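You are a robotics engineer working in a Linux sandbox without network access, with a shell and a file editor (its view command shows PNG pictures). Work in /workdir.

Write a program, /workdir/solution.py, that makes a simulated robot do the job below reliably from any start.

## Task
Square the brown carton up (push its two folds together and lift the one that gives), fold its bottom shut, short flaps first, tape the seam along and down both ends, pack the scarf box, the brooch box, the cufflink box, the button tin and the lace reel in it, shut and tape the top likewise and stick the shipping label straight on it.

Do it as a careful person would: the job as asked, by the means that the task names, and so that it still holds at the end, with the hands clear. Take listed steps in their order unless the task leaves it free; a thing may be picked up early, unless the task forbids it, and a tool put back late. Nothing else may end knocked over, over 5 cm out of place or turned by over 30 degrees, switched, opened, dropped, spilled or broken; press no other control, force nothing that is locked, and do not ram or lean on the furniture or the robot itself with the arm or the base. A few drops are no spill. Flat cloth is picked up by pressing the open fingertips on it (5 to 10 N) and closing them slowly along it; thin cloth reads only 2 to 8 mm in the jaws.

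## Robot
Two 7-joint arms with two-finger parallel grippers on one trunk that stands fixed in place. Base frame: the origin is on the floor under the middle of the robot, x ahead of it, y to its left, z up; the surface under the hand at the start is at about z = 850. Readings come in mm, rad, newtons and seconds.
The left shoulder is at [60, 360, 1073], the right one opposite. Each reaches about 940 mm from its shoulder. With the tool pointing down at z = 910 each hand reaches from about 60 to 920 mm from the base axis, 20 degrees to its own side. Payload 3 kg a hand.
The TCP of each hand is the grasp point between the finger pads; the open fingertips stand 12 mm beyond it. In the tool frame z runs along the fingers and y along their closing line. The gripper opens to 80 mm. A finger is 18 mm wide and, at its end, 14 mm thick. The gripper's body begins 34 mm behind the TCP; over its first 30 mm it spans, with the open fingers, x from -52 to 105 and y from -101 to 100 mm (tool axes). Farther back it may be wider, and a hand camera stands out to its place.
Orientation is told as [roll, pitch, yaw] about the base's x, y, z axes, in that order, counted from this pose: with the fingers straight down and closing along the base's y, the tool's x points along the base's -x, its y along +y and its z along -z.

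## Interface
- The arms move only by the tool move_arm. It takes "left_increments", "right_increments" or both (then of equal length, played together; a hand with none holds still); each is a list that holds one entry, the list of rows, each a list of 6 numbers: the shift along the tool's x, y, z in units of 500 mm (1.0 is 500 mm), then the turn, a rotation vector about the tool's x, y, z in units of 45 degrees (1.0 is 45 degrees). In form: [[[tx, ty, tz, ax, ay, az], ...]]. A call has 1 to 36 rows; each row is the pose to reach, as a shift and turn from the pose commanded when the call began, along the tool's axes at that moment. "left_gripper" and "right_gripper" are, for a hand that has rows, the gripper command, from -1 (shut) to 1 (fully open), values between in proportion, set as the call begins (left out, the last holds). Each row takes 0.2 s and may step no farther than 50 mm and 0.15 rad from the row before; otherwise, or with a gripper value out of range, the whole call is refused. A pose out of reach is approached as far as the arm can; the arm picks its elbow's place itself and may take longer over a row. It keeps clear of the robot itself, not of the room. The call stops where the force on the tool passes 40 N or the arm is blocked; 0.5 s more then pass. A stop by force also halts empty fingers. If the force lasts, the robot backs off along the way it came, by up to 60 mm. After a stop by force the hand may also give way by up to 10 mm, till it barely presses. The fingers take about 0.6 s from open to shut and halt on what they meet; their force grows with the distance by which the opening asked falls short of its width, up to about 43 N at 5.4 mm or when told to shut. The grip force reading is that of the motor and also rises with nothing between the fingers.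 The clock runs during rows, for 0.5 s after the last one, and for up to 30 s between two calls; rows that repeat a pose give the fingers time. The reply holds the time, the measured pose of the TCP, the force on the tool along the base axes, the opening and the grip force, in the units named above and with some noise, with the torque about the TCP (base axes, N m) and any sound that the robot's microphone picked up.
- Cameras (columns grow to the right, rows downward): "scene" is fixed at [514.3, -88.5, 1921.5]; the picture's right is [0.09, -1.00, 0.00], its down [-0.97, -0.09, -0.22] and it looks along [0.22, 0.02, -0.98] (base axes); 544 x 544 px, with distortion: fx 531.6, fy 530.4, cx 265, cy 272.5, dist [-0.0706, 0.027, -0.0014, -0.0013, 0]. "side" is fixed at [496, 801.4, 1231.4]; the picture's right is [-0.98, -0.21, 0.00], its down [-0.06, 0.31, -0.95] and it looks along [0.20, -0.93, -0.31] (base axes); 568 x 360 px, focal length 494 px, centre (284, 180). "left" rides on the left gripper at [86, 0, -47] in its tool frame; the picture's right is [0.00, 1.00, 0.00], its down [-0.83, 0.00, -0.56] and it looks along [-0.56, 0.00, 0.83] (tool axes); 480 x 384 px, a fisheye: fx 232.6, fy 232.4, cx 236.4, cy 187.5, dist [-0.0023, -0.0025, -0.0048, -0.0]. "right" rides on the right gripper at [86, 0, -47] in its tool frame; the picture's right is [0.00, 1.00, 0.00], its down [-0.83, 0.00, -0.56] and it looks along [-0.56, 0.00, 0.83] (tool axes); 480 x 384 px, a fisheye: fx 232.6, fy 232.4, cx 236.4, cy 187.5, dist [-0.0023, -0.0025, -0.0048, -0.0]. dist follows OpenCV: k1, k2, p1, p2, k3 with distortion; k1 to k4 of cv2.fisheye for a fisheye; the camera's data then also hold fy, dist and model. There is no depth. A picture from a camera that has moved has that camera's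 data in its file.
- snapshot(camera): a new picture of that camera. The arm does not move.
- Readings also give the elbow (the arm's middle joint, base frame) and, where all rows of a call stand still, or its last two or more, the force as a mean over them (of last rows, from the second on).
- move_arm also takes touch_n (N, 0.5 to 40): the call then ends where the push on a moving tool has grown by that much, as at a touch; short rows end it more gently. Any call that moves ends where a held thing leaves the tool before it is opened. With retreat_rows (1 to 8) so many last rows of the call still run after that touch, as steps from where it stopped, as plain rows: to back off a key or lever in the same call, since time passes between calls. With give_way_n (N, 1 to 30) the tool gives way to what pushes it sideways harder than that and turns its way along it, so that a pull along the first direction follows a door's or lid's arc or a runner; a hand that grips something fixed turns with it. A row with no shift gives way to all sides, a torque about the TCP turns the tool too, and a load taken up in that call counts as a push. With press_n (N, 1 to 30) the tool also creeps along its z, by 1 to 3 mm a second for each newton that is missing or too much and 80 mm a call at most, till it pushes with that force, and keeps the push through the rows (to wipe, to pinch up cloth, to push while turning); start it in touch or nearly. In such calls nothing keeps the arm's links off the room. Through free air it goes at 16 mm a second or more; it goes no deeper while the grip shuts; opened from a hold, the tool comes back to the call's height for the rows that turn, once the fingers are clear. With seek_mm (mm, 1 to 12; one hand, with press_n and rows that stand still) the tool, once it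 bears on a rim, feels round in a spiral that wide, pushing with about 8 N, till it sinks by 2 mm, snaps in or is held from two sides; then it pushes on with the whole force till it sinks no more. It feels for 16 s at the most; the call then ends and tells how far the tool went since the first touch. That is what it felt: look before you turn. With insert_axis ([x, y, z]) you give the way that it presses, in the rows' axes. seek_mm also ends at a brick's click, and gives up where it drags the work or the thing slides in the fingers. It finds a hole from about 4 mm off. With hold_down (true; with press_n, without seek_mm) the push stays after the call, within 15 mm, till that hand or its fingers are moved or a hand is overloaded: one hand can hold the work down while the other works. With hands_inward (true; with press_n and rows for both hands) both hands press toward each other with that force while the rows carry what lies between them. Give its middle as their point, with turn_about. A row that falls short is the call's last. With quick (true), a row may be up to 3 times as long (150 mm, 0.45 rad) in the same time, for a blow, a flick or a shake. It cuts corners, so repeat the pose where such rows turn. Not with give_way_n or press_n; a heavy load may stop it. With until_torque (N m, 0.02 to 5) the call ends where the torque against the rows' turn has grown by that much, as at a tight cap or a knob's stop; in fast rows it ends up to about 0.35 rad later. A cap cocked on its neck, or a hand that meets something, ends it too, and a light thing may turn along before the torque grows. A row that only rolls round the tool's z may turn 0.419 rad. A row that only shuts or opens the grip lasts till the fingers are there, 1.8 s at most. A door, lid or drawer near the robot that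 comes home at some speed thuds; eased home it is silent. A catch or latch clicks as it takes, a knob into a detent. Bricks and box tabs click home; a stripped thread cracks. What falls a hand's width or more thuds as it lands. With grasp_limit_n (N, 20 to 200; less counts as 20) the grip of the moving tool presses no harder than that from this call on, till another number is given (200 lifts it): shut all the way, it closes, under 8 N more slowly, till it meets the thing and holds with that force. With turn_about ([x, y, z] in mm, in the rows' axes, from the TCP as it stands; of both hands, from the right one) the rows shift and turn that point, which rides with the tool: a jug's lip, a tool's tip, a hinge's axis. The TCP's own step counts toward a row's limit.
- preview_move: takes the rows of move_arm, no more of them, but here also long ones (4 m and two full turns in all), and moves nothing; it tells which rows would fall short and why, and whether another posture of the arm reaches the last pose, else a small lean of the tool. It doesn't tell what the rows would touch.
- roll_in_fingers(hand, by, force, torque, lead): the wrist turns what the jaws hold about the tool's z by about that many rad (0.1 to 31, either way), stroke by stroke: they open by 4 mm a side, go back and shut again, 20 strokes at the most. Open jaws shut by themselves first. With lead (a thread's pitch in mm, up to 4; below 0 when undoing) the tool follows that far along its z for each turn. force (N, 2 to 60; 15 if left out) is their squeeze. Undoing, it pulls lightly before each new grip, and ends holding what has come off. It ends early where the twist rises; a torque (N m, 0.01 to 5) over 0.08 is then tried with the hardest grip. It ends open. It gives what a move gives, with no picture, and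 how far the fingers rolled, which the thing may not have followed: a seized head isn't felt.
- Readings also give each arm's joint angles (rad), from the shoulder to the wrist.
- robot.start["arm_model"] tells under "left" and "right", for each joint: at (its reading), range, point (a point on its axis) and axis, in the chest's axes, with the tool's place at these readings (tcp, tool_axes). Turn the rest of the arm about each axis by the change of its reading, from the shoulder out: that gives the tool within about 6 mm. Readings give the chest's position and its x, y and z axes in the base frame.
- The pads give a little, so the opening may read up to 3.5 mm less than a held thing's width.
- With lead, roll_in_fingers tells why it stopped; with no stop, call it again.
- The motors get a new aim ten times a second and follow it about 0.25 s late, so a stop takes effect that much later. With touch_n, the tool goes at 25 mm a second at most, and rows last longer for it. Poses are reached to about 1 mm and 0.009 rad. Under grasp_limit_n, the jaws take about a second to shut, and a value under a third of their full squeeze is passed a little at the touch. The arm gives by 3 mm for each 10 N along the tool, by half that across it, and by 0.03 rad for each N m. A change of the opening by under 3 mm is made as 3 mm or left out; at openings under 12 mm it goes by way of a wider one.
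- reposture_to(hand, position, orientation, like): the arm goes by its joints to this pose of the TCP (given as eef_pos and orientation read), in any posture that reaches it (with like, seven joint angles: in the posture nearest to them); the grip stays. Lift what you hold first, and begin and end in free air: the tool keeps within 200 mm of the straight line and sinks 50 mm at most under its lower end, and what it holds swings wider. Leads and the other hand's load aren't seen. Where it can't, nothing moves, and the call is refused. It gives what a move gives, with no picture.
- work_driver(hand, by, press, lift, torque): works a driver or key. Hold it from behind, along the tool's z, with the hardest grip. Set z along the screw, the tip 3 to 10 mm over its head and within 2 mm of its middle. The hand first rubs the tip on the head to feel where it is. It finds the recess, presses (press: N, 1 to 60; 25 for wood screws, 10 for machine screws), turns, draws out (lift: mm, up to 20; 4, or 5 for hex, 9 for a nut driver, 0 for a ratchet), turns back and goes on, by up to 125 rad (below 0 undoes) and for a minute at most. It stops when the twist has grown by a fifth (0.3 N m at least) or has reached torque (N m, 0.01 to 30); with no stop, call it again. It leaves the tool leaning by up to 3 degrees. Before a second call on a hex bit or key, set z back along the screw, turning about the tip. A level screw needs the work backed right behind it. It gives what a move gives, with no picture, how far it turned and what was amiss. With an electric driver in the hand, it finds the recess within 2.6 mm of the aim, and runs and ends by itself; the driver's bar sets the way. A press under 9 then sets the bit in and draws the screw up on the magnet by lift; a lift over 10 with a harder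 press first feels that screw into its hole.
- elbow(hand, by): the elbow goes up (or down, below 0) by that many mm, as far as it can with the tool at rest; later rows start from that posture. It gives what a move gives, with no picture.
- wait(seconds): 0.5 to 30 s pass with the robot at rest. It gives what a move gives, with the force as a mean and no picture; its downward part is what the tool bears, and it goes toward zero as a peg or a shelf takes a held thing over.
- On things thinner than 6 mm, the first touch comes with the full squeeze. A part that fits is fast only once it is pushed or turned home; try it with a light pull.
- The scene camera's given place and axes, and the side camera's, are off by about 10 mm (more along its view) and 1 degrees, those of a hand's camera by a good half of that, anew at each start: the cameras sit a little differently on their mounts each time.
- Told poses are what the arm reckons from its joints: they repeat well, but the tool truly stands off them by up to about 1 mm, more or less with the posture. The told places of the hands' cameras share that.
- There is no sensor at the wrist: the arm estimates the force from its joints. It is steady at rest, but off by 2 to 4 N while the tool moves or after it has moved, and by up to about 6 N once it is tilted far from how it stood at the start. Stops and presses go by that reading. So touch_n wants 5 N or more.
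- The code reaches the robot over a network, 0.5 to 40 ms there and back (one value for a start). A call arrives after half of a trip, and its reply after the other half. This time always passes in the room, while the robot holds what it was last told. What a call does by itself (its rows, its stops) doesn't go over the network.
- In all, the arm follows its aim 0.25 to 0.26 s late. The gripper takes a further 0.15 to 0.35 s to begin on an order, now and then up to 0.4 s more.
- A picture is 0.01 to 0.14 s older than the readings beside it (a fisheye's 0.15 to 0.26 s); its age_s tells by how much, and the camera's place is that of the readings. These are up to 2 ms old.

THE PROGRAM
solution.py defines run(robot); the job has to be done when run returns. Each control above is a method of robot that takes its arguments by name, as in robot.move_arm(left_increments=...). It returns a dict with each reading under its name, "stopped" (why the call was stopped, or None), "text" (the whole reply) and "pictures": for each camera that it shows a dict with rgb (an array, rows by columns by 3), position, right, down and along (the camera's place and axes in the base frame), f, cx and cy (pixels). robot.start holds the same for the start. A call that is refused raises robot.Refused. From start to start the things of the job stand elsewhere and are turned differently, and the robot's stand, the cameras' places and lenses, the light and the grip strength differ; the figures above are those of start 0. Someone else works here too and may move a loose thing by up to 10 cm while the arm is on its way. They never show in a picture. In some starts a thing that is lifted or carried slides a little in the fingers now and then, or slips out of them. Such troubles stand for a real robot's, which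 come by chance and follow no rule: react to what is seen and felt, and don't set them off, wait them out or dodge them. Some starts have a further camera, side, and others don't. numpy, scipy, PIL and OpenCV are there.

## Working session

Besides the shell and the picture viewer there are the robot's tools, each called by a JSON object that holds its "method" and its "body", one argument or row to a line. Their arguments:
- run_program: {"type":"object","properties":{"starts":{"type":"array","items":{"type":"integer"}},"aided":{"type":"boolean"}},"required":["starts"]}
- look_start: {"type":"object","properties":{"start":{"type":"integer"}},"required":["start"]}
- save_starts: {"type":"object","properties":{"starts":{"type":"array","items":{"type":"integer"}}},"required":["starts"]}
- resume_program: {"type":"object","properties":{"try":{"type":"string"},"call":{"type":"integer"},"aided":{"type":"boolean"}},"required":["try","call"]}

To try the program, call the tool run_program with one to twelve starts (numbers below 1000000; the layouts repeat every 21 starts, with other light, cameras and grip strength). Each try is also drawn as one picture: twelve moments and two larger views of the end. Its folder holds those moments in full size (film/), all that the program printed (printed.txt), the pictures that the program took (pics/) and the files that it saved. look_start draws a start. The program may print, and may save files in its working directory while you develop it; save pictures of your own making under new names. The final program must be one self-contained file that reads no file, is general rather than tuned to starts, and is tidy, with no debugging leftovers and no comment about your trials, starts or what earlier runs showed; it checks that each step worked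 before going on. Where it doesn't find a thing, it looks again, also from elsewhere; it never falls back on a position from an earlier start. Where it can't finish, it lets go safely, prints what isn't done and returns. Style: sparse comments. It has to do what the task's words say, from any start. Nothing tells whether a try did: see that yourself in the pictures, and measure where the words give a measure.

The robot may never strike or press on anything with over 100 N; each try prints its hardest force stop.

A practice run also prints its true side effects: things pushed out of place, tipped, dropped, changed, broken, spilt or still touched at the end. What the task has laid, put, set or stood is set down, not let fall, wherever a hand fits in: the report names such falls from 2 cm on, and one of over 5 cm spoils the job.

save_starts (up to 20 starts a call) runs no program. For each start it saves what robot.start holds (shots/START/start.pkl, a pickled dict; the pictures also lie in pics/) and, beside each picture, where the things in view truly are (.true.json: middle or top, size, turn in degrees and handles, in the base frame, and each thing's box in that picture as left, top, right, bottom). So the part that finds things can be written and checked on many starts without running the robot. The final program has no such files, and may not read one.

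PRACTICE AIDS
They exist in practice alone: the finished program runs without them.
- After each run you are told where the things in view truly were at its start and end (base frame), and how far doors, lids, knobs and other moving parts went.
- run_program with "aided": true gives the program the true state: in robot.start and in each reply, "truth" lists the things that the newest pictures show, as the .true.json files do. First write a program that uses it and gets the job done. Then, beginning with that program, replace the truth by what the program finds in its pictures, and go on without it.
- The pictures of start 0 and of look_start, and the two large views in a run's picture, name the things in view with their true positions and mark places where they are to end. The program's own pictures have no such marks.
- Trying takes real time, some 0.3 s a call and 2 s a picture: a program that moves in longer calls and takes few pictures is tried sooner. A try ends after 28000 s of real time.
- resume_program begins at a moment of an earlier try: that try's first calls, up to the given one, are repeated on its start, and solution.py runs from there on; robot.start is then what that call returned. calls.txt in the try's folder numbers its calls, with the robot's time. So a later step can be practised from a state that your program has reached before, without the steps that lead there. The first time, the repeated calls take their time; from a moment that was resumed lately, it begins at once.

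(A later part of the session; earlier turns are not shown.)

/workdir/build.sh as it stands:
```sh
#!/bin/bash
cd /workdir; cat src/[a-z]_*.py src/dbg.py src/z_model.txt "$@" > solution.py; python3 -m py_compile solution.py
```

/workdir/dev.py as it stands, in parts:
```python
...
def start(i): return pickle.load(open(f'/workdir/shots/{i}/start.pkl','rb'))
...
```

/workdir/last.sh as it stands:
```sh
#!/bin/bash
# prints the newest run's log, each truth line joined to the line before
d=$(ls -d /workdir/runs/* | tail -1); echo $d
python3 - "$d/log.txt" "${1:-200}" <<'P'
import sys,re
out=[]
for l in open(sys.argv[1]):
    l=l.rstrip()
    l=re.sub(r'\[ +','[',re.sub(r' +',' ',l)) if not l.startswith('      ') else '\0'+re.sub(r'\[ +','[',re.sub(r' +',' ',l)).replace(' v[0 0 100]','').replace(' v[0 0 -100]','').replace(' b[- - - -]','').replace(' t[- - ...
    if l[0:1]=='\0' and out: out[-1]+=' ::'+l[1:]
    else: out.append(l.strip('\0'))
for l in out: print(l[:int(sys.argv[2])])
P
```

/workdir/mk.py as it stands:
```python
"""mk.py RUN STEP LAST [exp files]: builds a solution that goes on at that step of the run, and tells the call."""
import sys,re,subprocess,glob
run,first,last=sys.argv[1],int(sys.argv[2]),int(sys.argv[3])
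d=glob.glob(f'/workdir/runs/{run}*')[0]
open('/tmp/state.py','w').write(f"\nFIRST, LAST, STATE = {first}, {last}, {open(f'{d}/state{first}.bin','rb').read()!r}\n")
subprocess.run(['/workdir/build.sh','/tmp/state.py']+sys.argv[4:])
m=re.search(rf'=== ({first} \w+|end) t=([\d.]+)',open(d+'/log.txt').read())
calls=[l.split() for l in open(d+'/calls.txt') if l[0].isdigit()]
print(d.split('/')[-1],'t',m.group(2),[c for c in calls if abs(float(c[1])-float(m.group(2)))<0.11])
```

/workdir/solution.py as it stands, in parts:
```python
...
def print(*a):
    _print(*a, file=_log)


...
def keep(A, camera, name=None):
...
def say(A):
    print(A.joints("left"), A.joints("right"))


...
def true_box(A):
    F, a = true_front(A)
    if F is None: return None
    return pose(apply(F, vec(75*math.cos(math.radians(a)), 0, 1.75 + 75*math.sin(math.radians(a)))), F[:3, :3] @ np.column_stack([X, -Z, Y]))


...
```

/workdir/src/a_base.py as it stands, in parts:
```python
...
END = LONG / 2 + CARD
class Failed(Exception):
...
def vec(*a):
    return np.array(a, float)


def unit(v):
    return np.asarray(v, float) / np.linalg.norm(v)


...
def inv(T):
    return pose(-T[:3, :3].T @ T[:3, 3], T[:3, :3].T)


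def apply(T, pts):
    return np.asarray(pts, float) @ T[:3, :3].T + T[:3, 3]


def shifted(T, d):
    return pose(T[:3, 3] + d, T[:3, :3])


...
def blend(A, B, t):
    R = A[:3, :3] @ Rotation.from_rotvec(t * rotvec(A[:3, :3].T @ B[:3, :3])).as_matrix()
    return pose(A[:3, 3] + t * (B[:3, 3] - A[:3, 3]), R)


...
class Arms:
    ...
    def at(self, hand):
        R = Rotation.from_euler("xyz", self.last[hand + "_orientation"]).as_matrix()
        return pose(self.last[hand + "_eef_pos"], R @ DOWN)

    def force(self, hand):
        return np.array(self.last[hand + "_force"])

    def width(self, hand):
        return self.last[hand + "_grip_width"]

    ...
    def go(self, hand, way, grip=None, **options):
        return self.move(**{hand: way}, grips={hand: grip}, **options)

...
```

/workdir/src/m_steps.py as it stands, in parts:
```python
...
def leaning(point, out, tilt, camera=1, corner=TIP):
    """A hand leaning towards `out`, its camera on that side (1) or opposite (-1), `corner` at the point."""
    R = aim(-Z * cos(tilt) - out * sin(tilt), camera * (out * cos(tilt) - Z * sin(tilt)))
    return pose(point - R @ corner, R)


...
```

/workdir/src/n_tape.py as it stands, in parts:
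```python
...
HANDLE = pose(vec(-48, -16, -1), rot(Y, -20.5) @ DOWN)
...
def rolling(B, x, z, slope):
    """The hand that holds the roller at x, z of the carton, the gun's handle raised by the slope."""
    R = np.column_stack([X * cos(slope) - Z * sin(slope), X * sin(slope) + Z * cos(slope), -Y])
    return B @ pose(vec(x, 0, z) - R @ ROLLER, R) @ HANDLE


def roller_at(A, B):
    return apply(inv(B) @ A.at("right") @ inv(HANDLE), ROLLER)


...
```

```bash
cd /workdir && cat src/c_cam.py src/d_cal.py src/e_fit.py src/f_find.py
```

```text
def camera_axes(pic):
    return Rotation.from_matrix(np.column_stack([pic["right"], pic["down"], pic["along"]])).as_matrix()


def project(pic, pts):
    """Pixels of base-frame points."""
    c = (np.asarray(pts, float) - pic["position"]) @ camera_axes(pic)
    x, y, z = c[..., 0], c[..., 1], c[..., 2]
    k = pic.get("dist", np.zeros(5))
    if pic.get("model") == "fisheye":
        r = np.hypot(x, y) + 1e-9
        t = np.minimum(np.arctan2(r, z), 1.45)
        s = t * (1 + k[0] * t**2 + k[1] * t**4 + k[2] * t**6 + k[3] * t**8) / r
        u, v = x * s, y * s
    else:
        z = np.maximum(z, 1)
        x, y = np.clip(x / z, -1.2, 1.2), np.clip(y / z, -1.2, 1.2)
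        r = x * x + y * y
        s = 1 + k[0] * r + k[1] * r**2 + k[4] * r**3
        u = x * s + 2 * k[2] * x * y + k[3] * (r + 2 * x * x)
        v = y * s + k[2] * (r + 2 * y * y) + 2 * k[3] * x * y
    return np.stack([pic["cx"] + pic["f"] * u, pic["cy"] + pic.get("fy", pic["f"]) * v], -1)


def rays(pic, px):
    """Unit base-frame directions through pixels."""
    px = np.asarray(px, float)
    K = np.array([[pic["f"], 0, pic["cx"]], [0, pic.get("fy", pic["f"]), pic["cy"]], [0, 0, 1]])
    k = np.asarray(pic.get("dist", np.zeros(5)), float)
    undo = cv2.fisheye.undistortPoints if pic.get("model") == "fisheye" else cv2.undistortPoints
    n = undo(px.reshape(-1, 1, 2), K, k).reshape(-1, 2)
    d = np.column_stack([n, np.ones(len(n))]) @ camera_axes(pic).T
    return (d / np.linalg.norm(d, axis=1, keepdims=True)).reshape(*px.shape[:-1], 3)


def on_level(pic, px, z):
    d = rays(pic, px)
    return pic["position"] + d * ((z - pic["position"][2]) / d[..., 2:])


def sample(pic, pts, image=None):
    px = project(pic, pts).astype(np.float32)
    return cv2.remap(pic["rgb"] if image is None else image, px[..., 0], px[..., 1], cv2.INTER_LINEAR)


def plan_view(pic, T, xs, ys, image=None):
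    """The picture laid onto the plane z = 0 of the frame T; rows follow ys, columns xs."""
    gx, gy = np.meshgrid(xs, ys)
    return sample(pic, apply(T, np.stack([gx, gy, 0 * gx], -1)), image)


def viewing(target, distance, heading, dip):
    """The hand whose camera looks at the target from that distance."""
    level = vec(cos(heading), sin(heading), 0)
    z = level * cos(dip + 34) - Z * sin(dip + 34)
    R = aim(z, -level * sin(dip + 34) - Z * cos(dip + 34))
    return pose(target - distance * (level * cos(dip) - Z * sin(dip)) - R @ CAMERA, R)


PADS = np.array([(0, -44.9, 3.9), (0, 44.9, 3.9)])


def clear_view(px):
    """Which pixels of a hand camera show neither its own gripper nor the rim of the lens."""
    u, v = px[..., 0] - 238, px[..., 1]
    return (np.hypot(u, v - 190) < 236) & (v > 2) & (v < 318) & ((v < 246) | (np.abs(u) > 165))


def mounted(pic, mount):
    """The picture with its camera's place corrected by a shift (mm) and a turn (degrees) in its own axes."""
    R = camera_axes(pic)
    right, down, along = (R @ cv2.Rodrigues(np.radians(mount[3:]))[0]).T
    return {**pic, "position": pic["position"] + R @ mount[:3], "right": right, "down": down, "along": along}


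def find_pads(pics):
    """Pixels of the two open finger pads: what stays black in all pictures."""
    bright = cv2.GaussianBlur(np.max([pic["rgb"].max(2) for pic in pics], 0), (0, 0), 0.7).astype(float)
    pads = []
    for left in (85, 245):
        part = bright[205:335, left:left + 150]
        dark = np.percentile(part, 1.5)
        _, _, stats, middles = cv2.connectedComponentsWithStats((part < 0.6 * dark + 0.4 * np.median(part)).astype(np.uint8))
        pads.append(middles[1 + stats[1:, 4].argmax()] + (left, 205))
    return np.array(pads)


def calibrate(pics, hand):
    """Finds how a hand camera sits on its mount, from features that it sees in several pictures and from the pads.

    The hand's pose is that of the last picture."""
    pads, seen = apply(hand, PADS), find_pads(pics)
    sift, found = cv2.SIFT_create(1500, contrastThreshold=0.012), []
    for pic in pics:
        keys, marks = sift.detectAndCompute(cv2.cvtColor(pic["rgb"], cv2.COLOR_RGB2GRAY), None)
        px = np.array([k.pt for k in keys]) - 0.25
        use = clear_view(px) | ((np.abs(px[:, 0] - 238) < 60) & (px[:, 1] < 325))
        marks = np.sqrt(marks[use] / marks[use].sum(1, keepdims=True))
        found.append((rays(pic, px[use]) @ camera_axes(pic), marks))

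    def skew(mount, i, j, a, b):
        """How far, in pixels, two rays pass each other."""
        p, q = mounted(pics[i], mount), mounted(pics[j], mount)
        a, b, base = a @ camera_axes(p).T, b @ camera_axes(q).T, q["position"] - p["position"]
        n, m = np.cross(base, a), np.cross(base, b)
        return p["f"] * (n * b).sum(-1) / np.sqrt((n * n).sum(-1) + (m * m).sum(-1))

    def errors(mount):
        off = (project(mounted(pics[-1], mount), pads) - seen).ravel()
        return np.concatenate([skew(mount, *pair) for pair in pairs] + [np.tile(off / 3, 30), mount / np.repeat((20, 2), 3)])

    mount = np.zeros(6)
    for gate, scale in ((22, 3), (4, 0.6)):
        pairs = []
        for i, j in itertools.combinations(range(len(pics)), 2):
            (a, marks), (b, others) = found[i], found[j]
            distance = np.sqrt(np.maximum(2 - 2 * marks @ others.T, 0))
            distance[np.abs(skew(mount, i, j, a[:, None], b[None])) > gate] = 1
            best = distance.argmin(1)
            first, second = np.partition(distance, 1, axis=1)[:, :2].T
            good = (first < 0.42) & (first < 0.8 * second) & (distance.argmin(0)[best] == np.arange(len(a)))
            pairs.append((i, j, a[good], b[best[good]]))
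        fit = least_squares(errors, mount, loss="cauchy", f_scale=scale)
        mount = fit.x
    return mount, int((np.abs(fit.fun) < 1).sum())


BINS = 12


def block(T, xs, ys, zs):
    """A box given by its extents in the frame T, as its own frame and half sizes."""
    span = np.array([xs, ys, zs], float)
    return T @ pose(span.mean(1)), np.abs(span[:, 1] - span[:, 0]) / 2


def hand_blocks(T, width):
    half = width / 2
    return [block(T, (-23, 23), (-104, 104), (-100, -31)), block(T, (-55, -20), (-19, 19), (-85, -40)),
            block(T, (-46, 46), (-46, 46), (-300, -100)),
            block(T, (-12, 12), (half - 2, half + 28), (-34, 15)), block(T, (-12, 12), (2 - half, -half - 28), (-34, 15))]


def hidden(eye, points, blocks, slack=0.0):
    """Which points a box stands in front of."""
    out = np.zeros(points.shape[:-1], bool)
    for T, half in blocks:
        start, way = apply(inv(T), eye), (points - eye) @ T[:3, :3] + 1e-9
        a, b = (-half + slack - start) / way, (half - slack - start) / way
        enter, leave = np.minimum(a, b).max(-1), np.maximum(a, b).min(-1)
        out |= (enter < leave) & (leave > 0) & (enter < 1)
    return out


def outline(corners, closed=True, step=9.0):
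    """Points along a chain of corners, each with the direction of its edge."""
    corners = np.asarray(corners, float)
    parts = []
    for a, b in zip(corners, np.roll(corners, -1, 0) if closed else corners[1:]):
        n = max(1, round(np.linalg.norm(b - a) / step))
        parts.append(np.c_[a + np.outer((np.arange(n) + 0.5) / n, b - a), np.tile(unit(b - a), (n, 1))])
    return np.vstack(parts)


def rectangle(xs, ys, z, step=9.0):
    return outline([(xs[0], ys[0], z), (xs[1], ys[0], z), (xs[1], ys[1], z), (xs[0], ys[1], z)], step=step)


def circle(x, y, z, radius, count=28):
    a = np.arange(count) * 2 * math.pi / count
    return np.c_[x + radius * np.cos(a), y + radius * np.sin(a), z + 0 * a, -np.sin(a), np.cos(a), 0 * a]


def carried(T, edges):
    return np.c_[apply(T, edges[:, :3]), edges[:, 3:] @ T[:3, :3].T]


def on_table(x, y, yaw):
    return pose(vec(x, y, TABLE), rot(Z, yaw))


class View:
    """A picture with how well an edge of each direction fits each of its pixels."""

    def __init__(self, pic, blocks):
        self.pic, self.blocks, self.maps = pic, blocks, {}
        image = cv2.GaussianBlur(np.log(pic["rgb"].astype(np.float32) + 12), (0, 0), 0.8)
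        gx, gy = (cv2.Scharr(image, -1, *d) / 32 for d in ((1, 0), (0, 1)))
        xx, xy, yy = ((a * b).sum(2) for a, b in ((gx, gx), (gx, gy), (gy, gy)))
        local = cv2.GaussianBlur(cv2.dilate(np.sqrt(xx + yy), np.ones((5, 5))), (0, 0), 1.5)
        rows, columns = np.indices(xx.shape)
        lens = np.hypot(columns - pic["cx"], rows - pic["cy"]) < 232
        self.sharp = []
        for k in range(BINS):
            c, s = cos(180 * k / BINS), sin(180 * k / BINS)
            along, across = xx * c * c + 2 * xy * c * s + yy * s * s, xx * s * s - 2 * xy * c * s + yy * c * c
            self.sharp.append(lens * np.maximum(np.sqrt(np.abs(across)) - 1.5 * np.sqrt(np.abs(along)), 0) / (local + 0.035))

    def scores(self, points, directions, blur):
        if blur not in self.maps:
            wide = np.ones((2 * blur + 1,) * 2)
            self.maps[blur] = np.vstack([cv2.GaussianBlur(cv2.dilate(m, wide), (0, 0), 0.6 * blur) if blur else m for m in self.sharp])
        height = len(self.sharp[0])
        px = project(self.pic, points)
        d = project(self.pic, points + directions) - px
        k = np.round(np.arctan2(d[..., 1], d[..., 0]) * BINS / math.pi) % BINS
        rows = np.where((px[..., 1] > 1) & (px[..., 1] < height - 2), px[..., 1] + k * height, -9)
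        return cv2.remap(self.maps[blur], px[..., 0].astype(np.float32), rows.astype(np.float32), cv2.INTER_LINEAR)

    def sees(self, points, blocks=()):
        px, eye = project(self.pic, points), self.pic["position"]
        inside = (np.hypot(px[..., 0] - self.pic["cx"], px[..., 1] - self.pic["cy"]) < 230) & (px[..., 1] > 2) & (px[..., 1] < 380)
        return inside & ~hidden(eye, points, self.blocks) & ~hidden(eye, points, blocks, 0.6)


def fit(views, model, place, spread, shape=(), play=()):
    """Lays a model's edges on the pictures. It stands on the table at place (x, y, yaw), give or take the spread (mm, degrees);
    the angles of its shape may differ by their play. Returns place, shape and how well the edges fit, from 0 to 1."""
    place, shape, reach = np.array(place, float), np.array(shape, float), vec(*np.broadcast_to(spread[0], 2), spread[1])
    low, high = shape - play, shape + play
    size = np.linalg.norm(model(*shape)[0][:, :2], axis=1).max()
    scale = np.mean([np.linalg.norm(v.pic["position"] - vec(*place[:2], TABLE + 60)) / v.pic["f"] for v in views])

    def seen(angles):
        T, (edges, blocks) = on_table(*place), model(*angles)
        return [np.flatnonzero(v.sees(apply(T, edges[:, :3]), [(T @ F, half) for F, half in blocks])) for v in views]

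    def rate(places, angles, shown, blur):
        edges, total = model(*angles)[0], np.zeros(len(places))
        c, s = np.cos(np.radians(places[:, 2:])), np.sin(np.radians(places[:, 2:]))
        for view, use in zip(views, shown):
            if len(use):
                x, y, z, dx, dy, dz = edges[use].T
                points = np.stack([places[:, :1] + c * x - s * y, places[:, 1:2] + s * x + c * y, TABLE + z + 0 * c], -1)
                total += view.scores(points, np.stack([c * dx - s * dy, s * dx + c * dy, dz + 0 * c], -1), blur).sum(1)
        return total

    def variants(i, by, count):
        return [np.where(np.arange(len(shape)) == i, a, shape) for a in np.unique(np.clip(shape[i] + by * np.arange(-count, count + 1), low[i], high[i]))]

    first = step = max(4.0, min(9.0, reach[0] / 6))
    while step > 0.3:
        blur, shown, steps = round(0.55 * step / scale - 0.2), seen(shape), vec(step, step, math.degrees(step / size))
        axes = [p + d * np.arange(-round(r / d), round(r / d) + 1) for p, r, d in zip(place, reach, steps)]
        places = np.stack(np.meshgrid(*axes), -1).reshape(-1, 3)
        shapes = variants(0, 0.6 * step, math.ceil(play[0] / 0.6 / step) if step == first else 2) if len(shape) else [shape]
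        thin = 1 + len(shapes) * len(places) * sum(map(len, shown)) // 8000000
        parts = np.array_split(places, len(places) // 3000 + 1)
        rates = np.array([np.concatenate([rate(part, a, [use[::thin] for use in shown], blur) for part in parts]) for a in shapes])
        i, j = np.unravel_index(rates.argmax(), rates.shape)
        shape, place = shapes[i], places[j]
        shown = seen(shape)
        for i in range(1, len(shape)):
            options = variants(i, 0.8 * step, math.ceil(play[i] / 0.8 / step) if step > 1.4 else 4)
            shape = max(options, key=lambda a: rate(place[None], a, shown, blur)[0])
        reach, step = (1.5 if step == first else 1) * steps * (reach > 0), step / 2
    shown = seen(shape)
    return place, shape, rate(place[None], shape, shown, 0)[0] / max(sum(map(len, shown)), len(model(*shape)[0]) / 5)


def heading(T):
    return math.degrees(math.atan2(T[1, 0], T[0, 0]))


def spot(T):
    return vec(T[0, 3], T[1, 3], heading(T))


def likeness(view, colour):
    """How much each pixel has that colour, whatever the light."""
    image = np.log(cv2.GaussianBlur(view.pic["rgb"].astype(np.float32), (0, 0), 1) + 12)
    off = image - np.log(vec(*colour) + 12).astype(np.float32)
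    shade = off.mean(2, keepdims=True)
    return np.exp(-((off - shade) ** 2).sum(2) / 0.06 - (shade[..., 0] / 0.8) ** 4)


def patches(views, colour, height, radius, middle, reach, count=1):
    """The places within reach of the middle where a patch of that colour and radius lies at that height, best first."""
    cell = 4.0
    xs, ys = (c + np.arange(-r - 40, r + 41, cell) for c, r in zip(middle, np.broadcast_to(reach, 2)))
    points = np.stack([*np.meshgrid(xs, ys), np.full((len(ys), len(xs)), TABLE + height)], -1)
    shown = [v.sees(points) for v in views]
    share = sum(sample(v.pic, points, likeness(v, colour)) * s for v, s in zip(views, shown)) / (sum(shown) + 0.3)
    rate = cv2.GaussianBlur(share, (0, 0), 0.5 * radius / cell) - 0.7 * cv2.GaussianBlur(share, (0, 0), 1.5 * radius / cell)
    rate, points = rate[10:-10, 10:-10], points[10:-10, 10:-10]
    peaks = rate == cv2.dilate(rate, np.ones((13, 13)))
    return [(points[peaks][i, :2], rate[peaks][i]) for i in np.argsort(-rate[peaks])[:count]]


def rigid(edges, *blocks):
    return lambda: (edges, blocks)


def find_edge(views):
    """The x of the table's front edge."""
    edge = rigid(outline([(0, -500, 0), (0, 500, 0)], False, 16))
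    place, _, score = fit(views, edge, (550, 0, 0), ((110, 0), 3))
    return place[0], score


def flat_edges():
    parts = [outline([(40, -125.7, 10), (259, -125.7, 7), (259, 125.7, 7), (40, 125.7, 10)], False),
             outline([(40, -121.6, 10), (-107, -123, 6), (-107, 123, 6), (40, 121.6, 10)], False)]
    parts += [outline([(u, 53 * side, 10), (u, 121 * side, 10)], False, 4) for u in (37.5, 42.5) for side in (1, -1)]
    return carried(pose(-75 * X), np.vstack(parts))


def find_flat(views, near, spread):
    """The frame of the flat carton's lower long wall, x towards the fold that lifts."""
    place, _, score = fit(views, rigid(flat_edges()), spot(near @ pose(75 * X)), spread)
    return on_table(*place) @ pose(-75 * X), score


def find_mat(views):
    """The corners of the mat that the things lie on."""
    (middle, _), = patches(views, (125, 88, 105), 5, 110, (740, 230), (180, 200))
    corners = [(-95, -126, 5), (95, -126, 5), (95, 126, 5), (-95, 126, 5)]
    place, _, score = fit(views, rigid(outline(corners)), (*middle, 0), (45, 90))
    return apply(on_table(*place), corners), score


def find_gun(views, near=(780, -440), reach=(140, 180)):
    edges = np.vstack([circle(0, 0, 53, 38.3), circle(0, 0, 53, 53.5),
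                       outline([(-76, -16, 41), (-187, -16, 41), (-187, -38, 41), (-76, -38, 41)], False, 5)])
    found = []
    for middle, _ in patches(views, (175, 52, 45), 53, 38, near, reach, 2):
        place, _, score = fit(views, rigid(edges), (*middle, 0), (20, 40))
        found.append((on_table(*place) @ pose(vec(-36, -10, 29)), score))
    return max(found, key=lambda f: f[1])


def find_label(views, near=(910, -350), reach=(130, 150)):
    """The label on its feeder, x along its length and away from the robot."""
    found = []
    for middle, _ in patches(views, (205, 200, 192), 75, 40, near, reach, 3):
        place, _, score = fit(views, rigid(rectangle((-58, 58), (-38.5, 38.5), 75, 6)), (*middle, 0), (40, 25))
        found.append((shifted(on_table(*place), 75 * Z), score))
    return max(found, key=lambda f: f[1])


def solid(size, base):
    """The edges and the body of a box or, if it is as long as wide, of a drum."""
    x, y, top = size[0] / 2, size[1] / 2, base + size[2]
    if x == y:
        return rigid(np.vstack([circle(0, 0, top, x), circle(0, 0, base, x, 14)]), block(pose(), (-22, 22), (-22, 22), (base - 1, top - 1)))
    posts = [outline([(a, b, base), (a, b, top)], False) for a in (-x, x) for b in (-y, y)]
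    return rigid(np.vstack([rectangle((-x, x), (-y, y), top, 5), rectangle((-x, x), (-y, y), base), *posts]),
                 block(pose(), (-x, x), (-y, y), (base, top)))


def find_thing(views, name, near, reach, base=7):
    """The middle of a thing's top, x along its length."""
    size, colour = THINGS[name][:2]
    found = []
    for middle, share in patches(views, colour, base + size[2], size[1] / 2, near, reach, 3):
        if share > 0.04:
            place, _, score = fit(views, solid(size, base), (*middle, 0), (12 + (size[0] - size[1]) / 2, 90 * (size[0] != size[1])))
            found.append((shifted(on_table(*place), (base + size[2] + 1) * Z), score, share))
    return max(found, key=lambda f: f[1] * f[2] ** 0.5, default=(None, 0, 0))


@functools.cache
def sheet(length, height):
    return np.vstack([outline([(-length / 2, y, 0), (-length / 2, y, height), (length / 2, y, height), (length / 2, y, 0)], step=12)
                      for y in (0, CARD)])


def carton(rim, shear, *flaps, frame=pose()):
    """The standing carton about its middle, x along it. Its upper flaps (near, far, left, right) are folded inwards by these angles."""
    across, end = SHORT / 2 * vec(cos(shear), sin(shear), 0), vec(sin(shear), -cos(shear), 0)
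    sides = ((-LONG / 2 * X, -end, SHORT, SUNK), (LONG / 2 * X, end, SHORT, SUNK), (across, Y, LONG, 0), (-across, -Y, LONG, 0))
    panels = []
    for (middle, out, length, sunk), angle in zip(sides, flaps):
        side = frame @ pose(middle, np.column_stack([vec(out[1], -out[0], 0), out, Z]))
        panels += [(side @ pose(sunk * Z), length, rim - 2 * sunk), (side @ pose((rim - sunk) * Z, rot(X, angle)), length - 5, FLAP)]
    return (np.vstack([carried(T, sheet(length, height)) for T, length, height in panels]),
            [block(T, (-length / 2, length / 2), (0, CARD), (0, height)) for T, length, height in panels])


def skewed(shear):
    """The middle of a sheared carton, seen from where it would be if it were squared about its left wall."""
    return pose(SHORT / 2 * vec(-cos(shear), 1 - sin(shear), 0))


def find_carton(views, near, rim, shape, play, spread=(12, 6)):
    place, shape, score = fit(views, functools.partial(carton, rim), spot(near @ skewed(shape[0])), spread, shape, play)
    return on_table(*place) @ inv(skewed(shape[0])), shape, score


def find_tube(views, near):
    """The frame of the opened carton that lies on its long wall, and the angle at which its short walls stand."""
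    lying = pose(vec(0, -FLAP - WALL / 2, SHORT / 2 + CARD), rot(X, -90))
    place, shape, score = fit(views, lambda a: carton(RIM_DOWN, 180 - a, 0, 0, 0, 0, frame=lying @ skewed(180 - a)), spot(near), (25, 10), (50,), (45,))
    return on_table(*place), shape[0], score
```

```bash
cd /workdir && ./last.sh 230; ls runs | tail -5; ls runs/070*; ls runs/070*/film
```

```text
/workdir/runs/070_start1
=== 3 tape_bottom t=248.1
SEEN p1 red tape gun [752.5 -544.5 0.3] err [1.5 -0.5 0.3] score 0.49
SEEN p2 red tape gun [752.5 -544.5 0.3] err [1.5 -0.5 0.3] score 0.53
[gripped] t=267.6 | r [658 -496 878] e1.1/0.01 F[1.6 1.8 3.4] w22.1 :: wall=90 b[L90 R90 F90 B90] t[L0 - - -] at [679.9 -50.4 977.2] yaw -5.7 v[1 0 -100]
free roller [143.6 -0.6 -56. ] F [-0.4 3.1 -3.4] L [4.2 1.5 14.6] box [0.2 -0.2 126.7] []
wall roller [124.2 -0.9 -55.6] F [5.1 4.5 -4.7] L [1.2 1.8 15.4] box [-0.4 -0.3 127.3] []
wall roller [119.3 -1.1 -55.5] F [5.4 1.9 -3.1] L [1.3 1.6 15.6] box [-0.4 -0.3 127.3] []
up roller [118.7 -1.2 -31.8] F [5.1 3.2 -5.8] L [1.2 1.5 15.1] box [-0.4 -0.3 127.3] []
up roller [118.2 -0.4 -5. ] F [5.4 4.1 -7.4] L [0.6 1.8 15.5] box [-0.9 -0.5 127.3] ['heard: rip, rip']
edge roller [110.7 -0.5 7.4] F [5.4 4.3 -1.1] L [4.2 0.9 14.7] box [0.2 -0.1 126.4] ['heard: rip']
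mid roller [26.9 -0.5 9.8] F [2.1 3. 4.4] L [4.1 1.9 14.9] box [0.2 -0.2 126.3] ['heard: rip, rip']
aside roller [26.6 0.6 10.1] F [1.2 3.3 2.8] L [2.2 0.9 12.3] box [-1.5 1.5 126.3] []
end roller [-103.1 -1.4 7.9] F [0.9 3.8 1.3] L [1.7 1.6 12.6] box [-1.6 1.9 126.3] ['heard: rip, rip, rip, rip']
edge roller [-127.2 -0.8 -10.2] F [0.8 4. -3.8] L [1. 1.9 12.5] box [-1.6 1.9 126.3] []
wall roller [-122.3 -1. -12.6] F [-2. 3.1 -3. ] L [1.8 1.6 12.3] box [-1.5 1.6 126.3] []
down roller [-116.6 -1. -33.7] F [-1.8 5.4 -5.5] L [1.9 1.5 12.6] box [-1.5 1.6 126.3] []
down roller [-116.4 -1.3 -58. ] F [-0.3 2.5 -5. ] L [1.7 1.5 12.5] box [-1.5 1.6 126.3] []
off roller [-169.4 -80.7 -21.8] F [0.2 4.1 -5. ] L [1.4 1.9 12.5] box [-1.6 1.9 126.3] ['heard: snap']
[down] t=329.2 | r [659 -495 878] e0.8/0.00 F[1.3 0.6 -0.9] w22.1 :: wall=90 b[L90 R90 F90 B90] at [679. -48.3 976.3] yaw -5.9
SEEN p4 carton [676.5 -48.4 -5. ] [90 90 90 83 80] score 0.39 err [-2.4 -0.3 0.8] [-0. 0. 0. -8. -10.]
=== 4 turn_up t=356.1
[near] t=364.6 | l [652 61 989] e1.0/0.00 F[4. 1.4 1.5] w19.9 | r [634 -152 991] e1.4/0.01 F[0.1 4.4 -0.2] w19.9 :: wall=90 b[L90 R90 F90 B90] t[- - F2 B1] at [678.9 -48.4 976.4] yaw -5.9
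[pinch] t=366.3 | l [652 47 989] e5.5/0.01 F[2.8 11.4 2.8] w19.9 | r [636 -138 990] e5.4/0.01 F[-0.6 -6.7 -0.5] w20.2 :: wall=90 b[L90 R90 F90 B90] t[- - F1 B1] at [680.4 -49.4 976.4] yaw -5.6
[turned] t=371.1 | l [727 40 1010] e6.3/0.01 F[3. 11.5 0.4] w20.2 | r [728 -146 1012] e5.2/0.01 F[1.4 -8. -0.3] w20.2 :: wall=90 b[L90 R90 F90 B90] t[L0 - F1 B1] at [713.8 -53.7 975.6] yaw -126.9 v[-100 0 2]
[down] t=372.4 | l [728 39 998] e4.9/0.01 F[2.2 7.9 6.6] w20.2 | r [729 -147 999] e6.9/0.01 F[-1. -7.8 2.6] w20.2 :: wall=90 b[L90 R90 F90 B90] t[L0 - F1 B1] at [714.6 -54.4 964.1] yaw -138.1 v[-100 0 0]
[pinch] t=379.0 | l [686 40 997] e5.6/0.01 F[2.2 10.9 1.4] w19.9 | r [687 -146 999] e5.9/0.01 F[1.3 -5.6 -0.6] w19.9 :: wall=90 b[L90 R90 F90 B90] t[L0 - F1 B1] at [714.9 -53.1 963.7] yaw 99.9 v[-100 0 0]
[turned] t=383.7 | l [713 39 944] e5.4/0.01 F[3. 10.5 -0.2] w20.2 | r [714 -146 947] e6.1/0.01 F[0.9 -7. -2.8] w19.9 :: wall=90 b[L90 - F90 B90] t[L0 - F1 B1] at [678.6 -54.1 917.7] yaw 179.8 v[-1 2 100]
[down] t=385.1 | l [713 39 930] e4.9/0.01 F[2.4 10.6 1.5] w20.2 | r [713 -146 932] e6.2/0.01 F[2.4 -7.4 -1.6] w19.9 :: wall=90 b[L90 - F90 B90] t[L0 - F1 B1] at [678.4 -53.9 903.2] yaw 179.7 v[0 1 100]
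[off] t=388.4 | l [712 109 1100] e1.3/0.00 F[2.2 -0.4 0.3] w19.9 | r [712 -215 1101] e0.7/0.00 F[0.2 2.7 -0.6] w19.9 :: wall=90 b[- - - B90] t[L0 R0 F1 B1] at [676.4 -53. 902.2] yaw 179.8
SEEN p6 carton [677.7 -51.1 0. ] [90 0 3 2 3] score 0.32 err [1.4 2. 0.1] [0. 0. 3. 1. 2.]
[both] t=407.4 | l [678 25 1014] e0.8/0.00 F[1.5 -0.2 -1. ] w3.4 | r [608 -129 1016] e1.4/0.00 F[1. 0. 0.6] w3.4 :: wall=90 b[- - - B90] t[L0 R0 F0 B-0] at [676. -52. 902.2] yaw -180.0
[splayed] t=412.8 | l [731 73 1057] e2.9/0.01 F[6.2 3.7 -0.7] w7.0 | r [560 -151 1038] e3.2/0.01 F[-2.9 -1.7 -2.7] w3.4 :: wall=90 b[- R90 F90 B90] t[- R0 F-110 B-65] at [674. -55.5 995.5] yaw 156.9 v[4 10 99]
[down] t=416.9 | l [723 55 999] e1.5/0.01 F[4.3 3. 2.4] w3.4 | r [564 -140 994] e2.8/0.01 F[-2.1 -4.4 4.5] w3.4 :: wall=90 b[- - F90 B90] t[L0 R0 F-50 B-41] at [675. -52. 902.3] yaw 156.3
[let go] t=420.4 | l [732 78 1085] e1.6/0.01 F[3.7 0.5 -0.1] w40.3 | r [565 -139 993] e1.4/0.01 F[-0.1 1.8 3.7] w3.4 :: wall=90 b[- R90 F90 -] t[L0 R0 F-50 B-31] at [676.3 -50.4 902.3] yaw 156.6
=== 5 fill t=420.4
SEEN p7 scarf box [645.3 304.4 36.5] err [-0.3 0.7 0.5] score 0.65 0.39
[scarf box] t=430.7 | l [640 301 880] e1.1/0.00 F[2.8 0.4 0.8] w49.0 :: wall=90 b[- R90 F90 -] t[L0 R0 F-50 -] at [675.7 -50.4 902.3] yaw 156.5
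[down] t=439.9 | l [669 -72 888] e0.5/0.00 F[2.9 0.4 0.9] w49.0 | r [564 -139 993] e1.4/0.01 F[1.4 1.6 0.8] w3.4 // the left wrist leant on something, up to 5 N :: wall=90 b[L90 R90 F90 B90] t[- R0 F-50 -] at [675.9 -50.4 902.3] y
SEEN p10 brooch box [662.9 236.7 36.6] err [-1.1 0.4 -0.4] score 0.62 0.39
[brooch box] t=454.3 | l [670 243 878] e0.7/0.00 F[2.4 0.8 0.2] w44.2 :: wall=90 b[- R90 F90 -] t[L0 R-0 F-51 -] at [676. -50.1 902.3] yaw 156.8
[down] t=463.2 | l [663 -84 905] e0.8/0.00 F[3.7 1.2 -0.7] w44.2 | r [564 -139 993] e1.4/0.01 F[2.9 3.5 1.9] w3.4 :: wall=90 b[L90 R90 F90 B90] t[- R-0 F-50 -] at [675.8 -50.3 902.3] yaw 156.6
SEEN p13 cufflink box [734.4 263.2 37.1] err [-1. -0.3 1.1] score 0.53 0.40
[cufflink box] t=477.8 | l [726 258 882] e1.5/0.00 F[2.5 0.9 0.5] w39.5 :: wall=90 b[- R90 F90 -] t[L0 R-0 F-50 -] at [675.7 -50.2 902.3] yaw 156.7
[down] t=486.6 | l [678 -48 915] e1.2/0.00 F[3. 0.1 -0.8] w39.5 | r [564 -139 993] e1.6/0.01 F[0.8 2.2 1.6] w3.4 :: wall=90 b[L90 R90 F90 B90] t[- - F-50 B-31] at [675.8 -50.4 902.3] yaw 156.7
SEEN p16 button tin [704.7 141. 0. ] err [-0.5 1.6 -36. ] score 0.51 0.40
FAILED ['main:1307', 'fill:1206', 'pack:1075', 'go:163', 'move:157'] stopped in row 2 (left hand): the force on the tool passed its limit at 40 N (the readings are from after the stop); the commanded pose is now the measured one
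[fail] t=499.2 STOP=row 2 (left hand): the force on the tool passed its limit a | l [722 152 923] e0.0/0.00 F[2.4 -0.9 -1.3] w73.9 | r [563 -148 994] e10.5/0.03 F[1.1 -0.3 -1.1] w3.4
[-0.2 1.1 0.9 1. -0.5 1.7 0.5] [-0.1 -0. 0.4 2.4 1.5 0.6 -0.5] :: see wall=90 b[- R90 F90 B90] t[- R-0 F-50 B-42] at [681.8 -72.9 907.5] yaw 151.9 v[-3 3 100]
066_start1
067_start1
068_start1
069_start1
070_start1
calls.txt
film
film.png
log.txt
p01_right.pkl
p01_right.png
p02_right.pkl
p02_right.png
p03_left.pkl
p03_left.png
p04.fit
p04_right.pkl
p04_right.png
p05_left.pkl
p05_left.png
p06.fit
p06_right.pkl
p06_right.png
p07_left.pkl
p07_left.png
p08_left.pkl
p08_left.png
p09_left.pkl
p09_left.png
p10_left.pkl
p10_left.png
p11_left.pkl
p11_left.png
p12_left.pkl
p12_left.png
p13_left.pkl
p13_left.png
p14_left.pkl
p14_left.png
p15_left.pkl
p15_left.png
p16_left.pkl
p16_left.png
p17_scene.pkl
p17_scene.png
pics
printed.txt
solution.py
state3.bin
state4.bin
state5.bin
00_141s.png
01_158s.png
02_177s.png
03_212s.png
04_237s.png
05_266s.png
06_298s.png
07_333s.png
08_371s.png
09_440s.png
10_488s.png
11_500s.png
```

```bash
cd /workdir && cat dry.py t16.py; python3 mont.py v/a.png 2 1.0 runs/070_start1/film/06_298s.png runs/070_start1/p02_right.png 2>&1 | tail -1; cat mont.py
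```

```text
"""exec after dev.py: a kinematics-only robot."""
import traceback
def hand_boxes(w):
    return [((-20,20),(-100,100),(-100,-34)),((-52,-30),(-17,17),(-82,-42)),((76,110),(-17,17),(-80,-45)),((-42,42),(-42,42),(-230,-105)),
            ((-9,9),(w/2,w/2+14),(-34,12)),((-9,9),(-w/2-14,-w/2),(-34,12))]
def box_pts(b):
    g=[np.linspace(lo,hi,max(2,int((hi-lo)/12)+1)) for lo,hi in b]
    return np.stack(np.meshgrid(*g),-1).reshape(-1,3)
def box_dist(b,P):
    b=np.array(b,float); d=np.maximum(b[:,0]-P,P-b[:,1])
    return (np.linalg.norm(np.maximum(d,0),axis=1)+np.minimum(d.max(1),0)).min()
PARTS=["bar","black","cam","wrist","f1","f2"]
def hands_gap(Tl,wl,Tr,wr):
    M=inv(Tl)@Tr
    if np.linalg.norm(M[:3,3])>330: return (99,"")
    return min((box_dist(a,apply(M,box_pts(b))),PARTS[i]+"/"+PARTS[j]) for i,a in enumerate(hand_boxes(wl)) for j,b in enumerate(hand_boxes(wr)))
class Fake:
    class Refused(Exception): pass
    near = 22
    def __init__(s, q=None):
        s.q = {h: np.array(S0[h+"_joint angles"]) if not q else np.array(q[i], float) for i, h in enumerate(HANDS)}
        s.T = {h: CH[h].forward(s.q[h])[0] for h in HANDS}
        s.w = {h: 80.0 for h in HANDS}; s.clock = 0; s.calls = 0
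        s.start = dict(S0); s.start.update(s.reply())
    def reply(s):
        r = {"clock": s.clock, "stopped": None, "text": ""}
        for h in HANDS:
            r[h+"_eef_pos"] = s.T[h][:3,3].tolist(); r[h+"_orientation"] = Rotation.from_matrix(s.T[h][:3,:3] @ DOWN).as_euler("xyz").tolist()
            r[h+"_force"] = [0,0,0]; r[h+"_torque"] = [0,0,0]; r[h+"_grip_width"] = s.w[h]; r[h+"_joint angles"] = s.q[h].tolist(); r[h+"_elbow"] = elbow(h, s.q[h]).tolist()
        return r
    def where(s):
        return [f"{f.name}:{f.lineno}:{f.line[:60]}" for f in traceback.extract_stack() if f.filename.endswith('.py') and 'a_base' not in f.filename and 'dry' not in f.filename and f.name!='mv' and f.name!='<lambda>'][-1]
    def move_arm(s, **k):
        s.calls += 1
        path = {h: [s.T[h]] for h in HANDS}; qs = {h: [s.q[h]] for h in HANDS}
        for h in HANDS:
            if h+"_increments" not in k: continue
            T0 = s.T[h]; worst = 0; q4 = 9; lim = (9, 0)
            rows = k[h+"_increments"][0]
            for r in rows:
                s.T[h] = T0 @ pose(np.array(r[:3])*500, Rotation.from_rotvec(np.array(r[3:])*math.pi/4).as_matrix())
                path[h].append(s.T[h])
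                s.q[h], e = CH[h].solve(s.T[h], s.q[h], margin=0.02); worst = max(worst, e); q4 = min(q4, s.q[h][3]); qs[h].append(s.q[h])
                m = np.minimum(s.q[h]-CH[h].low, CH[h].high-s.q[h]); m[3] = 9; lim = min(lim, (m.min(), m.argmin()+1))
            if h+"_gripper" in k: s.w[h] = max(3.4, 40*(k[h+"_gripper"]+1))
            if worst > 2 or q4 < 0.62 or lim[0] < 0.06: print(f"  !! {h} miss {worst:.0f} q4 {q4:.2f} j{lim[1]} {lim[0]:.2f}", s.T[h][:3,3].round(), s.q[h].round(1), s.where())
        n = len(rows)
        g = min(hands_gap(path["left"][min(i, len(path["left"])-1)], s.w["left"], path["right"][min(i, len(path["right"])-1)], s.w["right"]) for i in range(n, 0, -2))
        if g[0] < s.near - 10: print(f"  ~~ hands {g[0]:.0f} {g[1]}", s.where())
        if s.near > 0:
            from types import SimpleNamespace as NS
            g = min((*arms_gap(NS(q={h: qs[h][min(i, len(qs[h])-1)] for h in HANDS}, T={h: path[h][min(i, len(qs[h])-1)] for h in HANDS}, w=s.w, gun=s.gun)), i, n) for i in range(n, 0, -3))
            if g[0] < s.near: print(f"  ~~ arms {g[0]:.0f} {g[1]} row {g[2]}/{g[3]}", s.where())
        s.clock += 0.2*len(rows)+0.5
        return s.reply()
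    def reposture_to(s, hand, position, orientation, like=None):
        s.T[hand] = pose(position, Rotation.from_euler("xyz", orientation).as_matrix() @ DOWN)
        s.q[hand], e = CH[hand].solve(s.T[hand], like if like is not None else s.q[hand], rounds=200)
        if e > 2: print("  !! reposture", hand, round(e), s.where())
        s.clock += 3
        return s.reply()
    def elbow(s, hand, by):
        goal = elbow(hand, s.q[hand])[2] + by
        for _ in range(200):
            q = s.q[hand]; T, P, Ax = CH[hand].forward(q)
            n = np.linalg.svd(np.vstack([np.cross(Ax, T[:3, 3] - P).T, 300 * Ax.T]))[2][-1] * 0.03
            n = min((n, -n), key=lambda n: abs(elbow(hand, q + n)[2] - goal))
            s.q[hand] = CH[hand].solve(s.T[hand], q + n, margin=0.02)[0]
            if abs(elbow(hand, s.q[hand])[2] - goal) < 6: break
        return s.reply()
    def wait(s, seconds): s.clock += seconds; return s.reply()
def tell(*a, **k): pass
tt = see = keep = gun_truth = chk = rl = tell
def say(*a): pass
def arm_balls(h, q):
    T, P, Ax = CH[h].forward(q); z = T[:3, 2]; out = []
    def cap(a, b, r, name): out.extend((a + (b - a) * t, r, name) for t in np.linspace(0, 1, max(2, int(np.linalg.norm(b - a) / 30) + 1)))
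    w = P[5]; fore = unit(Ax[4] * np.sign(np.dot(Ax[4], w - P[3])))
    cap(P[1], P[3], 65, "upper"); cap(P[3] - 60 * Ax[3], P[3] + 60 * Ax[3], 65, "elbow"); cap(w - 380 * fore, w - 200 * fore, 58, "fore")
    s = (-1 if h == "left" else 1) * Ax[5]
    cap(w - 200 * fore + 65 * s, w + 90 * s, 38, "paddle"); cap(w, w + 75 * s, 55, "j6")
    cap(w, T[:3, 3] - 210 * z, 48, "link6"); cap(T[:3, 3] - 250 * z, T[:3, 3] - 140 * z, 48, "j7")
    return out
def hand_cloud(T, w, gun):
    P = np.vstack([box_pts(b) for b in hand_boxes(w)])
    if gun:
        G = np.vstack([box_pts(b) for b in (((-153, -33), (-27, -5), (-17, 17)), ((-19, 91), (-47, 62), (-29, 29)), ((91, 154), (-59, 10), (-29, 29)))])
        P = np.vstack([P, apply(inv(HANDLE), G)])
    return apply(T, P)
def arms_gap(s):
    balls = {h: arm_balls(h, s.q[h]) for h in HANDS}; best = (99, "")
    for h, o in (HANDS, HANDS[::-1]):
        cloud = hand_cloud(s.T[o], s.w[o], o == "right" and s.gun)
        C = np.array([b[0] for b in balls[o]]); Rr = np.array([b[1] for b in balls[o]])
        for c, r, n in balls[h]:
            best = min(best, (np.linalg.norm(cloud - c, axis=1).min() - r, f"{h} {n}/hand"))
            d = np.linalg.norm(C - c, axis=1) - r - Rr
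            best = min(best, (d.min(), f"{h} {n}/{balls[o][d.argmin()][2]}"))
    if s.gun:
        M = inv(s.T["left"]); cloud = apply(M, hand_cloud(s.T["right"], 22, True))
        best = min(best, *[(box_dist(b, cloud), "left " + n + "/gun") for b, n in zip(hand_boxes(s.w["left"]), PARTS)])
    return best
PADDLE = -1; Fake.gun = False

def use(f): exec(compile(open(f).read(), f, 'exec'), globals())
def cam_pose(target, dist, az, el, roll=0):
    d = vec(cos(el)*cos(az), cos(el)*sin(az), -sin(el)); c = target - d*dist; h = vec(cos(az), sin(az), 0)
    side = rot(d, roll) @ np.cross(Z, h); z = rot(side, 34.1) @ d; R = aim(z, rot(side, 90) @ z)
    return pose(c - R @ vec(86, 0, -47), R)
exec(open('dev.py').read()); exec(open('dry.py').read())
note=lambda *a:None
def say(A): print(A.joints("left").round(1),A.joints("right").round(1))
Arms.look=lambda s,h,way=None,**o:(s.go(h,way,hold=2,**o) if way is not None else None)
see_carton=lambda views,B,rim,shape,play,spread=0:(B,np.array(shape,float))
note_tube=lambda F,s,c:(F,s)
find_tube=lambda v,F:(F,52,1)
find_flat=lambda v,F,s:(F,1)
find_gun=lambda *a:(room.gun,1)
find_label=lambda *a:(room.label,1)
find_thing=lambda v,n,*a:(room.things[n],1,1)
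_mv=Fake.move_arm
def mv(s,**k):
    r=_mv(s,**k)
    if 'touch_n' in k: r['stopped']='touch'
    return r
Fake.move_arm=mv
_tg,_pg=take_gun,put_gun
def take_gun(A,G): r=_tg(A,G); Fake.gun=True; return r
def put_gun(A,G): _pg(A,G); Fake.gun=False
n=int(sys.argv[1]); edge=float(sys.argv[2]); T=true(n)
room=types.SimpleNamespace(edge=edge)
room.things={k:shifted(tframe(T[k]),(8+THINGS[k][0][2])*Z) for k in THINGS}
room.mat=apply(tframe(T['brooch box']),[(-48,-126,0),(143,-126,0),(143,126,0),(-48,126,0)])
room.gun=shifted(on_table(edge+200,float(sys.argv[3]),0),29*Z); room.label=shifted(tframe(T['shipping label'],90),75*Z)
room.carton=tframe(T['brown carton'])
left, right = room.mat[:, 1].min(), room.gun[1, 3] + 64
room.flat = on_table(np.clip(700, room.edge + 135, room.edge + 155), min(max(-15, right + 345), left - 160), -90)
room.work = on_table(np.clip(room.edge + 125, 645, 700), np.clip(left - 130, -90, -40), -11)
print(spot(room.flat),spot(room.work))
A=Arms(Fake()); Fake.near=18
for h,t in zip(HANDS,(vec(720, 170, TABLE), vec(730, -270, TABLE))): A.ready(h,viewing(t,300,5,68))
for st in STEPS[1:]:
    print('==',st.__name__,A.robot.clock,A.robot.calls); st(A,room)
import cv2,numpy as np,sys
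def mont(files,dst,cols=3,k=1.0,labels=None,box=None):
    ims=[]
    for i,f in enumerate(files):
        im=cv2.imread(f) if isinstance(f,str) else f.copy()
        if box: im=im[box[1]:box[3],box[0]:box[2]]
        im=cv2.resize(im,None,fx=k,fy=k,interpolation=cv2.INTER_CUBIC if k>1 else cv2.INTER_AREA)
        cv2.putText(im,str(labels[i]) if labels else (f.split('/')[-1] if isinstance(f,str) else str(i)),(4,16),0,0.55,(0,255,255),2)
        ims.append(im)
    H=max(i.shape[0] for i in ims);W=max(i.shape[1] for i in ims)
    rows=(len(ims)+cols-1)//cols
    out=np.zeros((rows*H,cols*W,3),np.uint8)
    for n,i in enumerate(ims): out[n//cols*H:n//cols*H+i.shape[0],n%cols*W:n%cols*W+i.shape[1]]=i
    cv2.imwrite(dst,out)
if __name__=='__main__':
    mont(sys.argv[4:],sys.argv[1],int(sys.argv[2]),float(sys.argv[3]))
```

```bash
cd /workdir && cat > exp/e36.py <<'E'

def rl(A, B, top, tag):
    p = roller_at(A, B) - vec(0, 0, top)
    b = true_box(A)
    b = np.zeros((4, 4)) if b is None else inv(B) @ b
    G = A.at("right") @ inv(HANDLE)
    g = [t for t in A.last.get("truth") or [] if t["name"] == "red tape gun"]
    s = ""
    if g: s = f"c{apply(inv(G), g[0]['centre'])} h{apply(inv(G), g[0]['handles'][0])}"
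    print(tag, "roller", p, "F", A.force("right") @ B[:3, :3], "M", (np.array(A.last["right_torque"]) @ G[:3, :3] * 100).round(), "w", A.width("right"), A.last["right_grasp_force"], s, "box", b[:2, 3], [l[7:] for l in A.last["text"].split("\n") if "heard" in l or "leant" in l])


def tape_seam(A, B, top, low=35):
    ahead, side = B[:3, 0], B[:3, 1]

    def aside(z):
        return leaning(apply(B, vec(-10, 64, top + z)), side, 38, corner=vec(9, 0, 12))

    here, over = A.cmd["right"], rolling(B, END + 40, top + 40, 80)
    keep(A, "right"); rl(A, B, top, "lifted")
    A.go("right", [shifted(here, vec(-60, 0, 200)), shifted(blend(here, over, 0.5), vec(-40, -60, 150)), shifted(over, vec(-30, -80, 0)), over], step=25, turn=0.1)
    A.go("left", shifted(A.cmd["left"], -3.5 * Z), step=4)
    keep(A, "right")
    A.go("right", rolling(B, END + 30, top - 54, 85), step=15); rl(A, B, top, "free")
    A.go("right", rolling(B, END + 5, top - 54, 85), step=4, hold=1); rl(A, B, top, "wall")
    wall = roller_at(A, B)[0] - 10.5
    A.go("right", rolling(B, wall, top - 54, 85), step=4); rl(A, B, top, "wall")
    A.go("right", rolling(B, wall, top - 30, 85), step=4); rl(A, B, top, "up")
    A.go("right", rolling(B, wall, top - 3, 82), step=4); rl(A, B, top, "up")
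    A.go("right", [rolling(B, wall - 1, top + 5, 78), rolling(B, wall - 7, top + 8.5, 74)], step=3); rl(A, B, top, "edge")
    A.go("right", rolling(B, 25, top + 8.5, 65), step=7); rl(A, B, top, "mid")
    here = A.cmd["left"]
    upright = leaning(apply(B, vec(-115, 130, top + 35)), unit(side / 2 - ahead), 22)
    A.go("left", [shifted(here, 20 * Z - 20 * ahead), shifted(here, 30 * Z - 30 * ahead + 60 * side), upright,
                  shifted(aside(30), 50 * side), aside(20)], step=20, grip=80)
    A.go("left", aside(-7), step=5); rl(A, B, top, "aside")
    A.go("right", [rolling(B, -40, top + 8, 58), rolling(B, 8 - END, top + 7, low + 11)], step=7); rl(A, B, top, "end")
    A.go("right", [rolling(B, -END - 8, top + 8, low + 6), rolling(B, -END - 14, top, low + 2), rolling(B, -END - 16, top - 10, low)], step=4, hold=2); rl(A, B, top, "edge")
    for low in (35, 25, 15):
        for x in (20, 12, 8, 4, 0, -4):
            A.go("right", rolling(B, -END - x, top - 10, low), step=4, hold=2); rl(A, B, top, f"wall {low} {x}")
            if x == 4:
                keep(A, "right")
                if "side" in A.robot.start["pictures"] or True:
                    try: A.robot.snapshot(camera="side")
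                    except A.robot.Refused: pass
                    keep(A, "right")
    say(A)
    A.go("right", rolling(B, -END - 2, top - 30, low), step=4, hold=1); rl(A, B, top, "down")
    A.go("right", rolling(B, -END - 2, top - 54, low), step=4, hold=1); rl(A, B, top, "down")
    say(A)
    raise Failed("end")
E
python3 mk.py 069 3 3 exp/e36.py
```

```text
069_start1 t 248.0 [['121', '248.0', 's', 'move_arm'], ['122', '248.1', 's', 'snapshot']]
```

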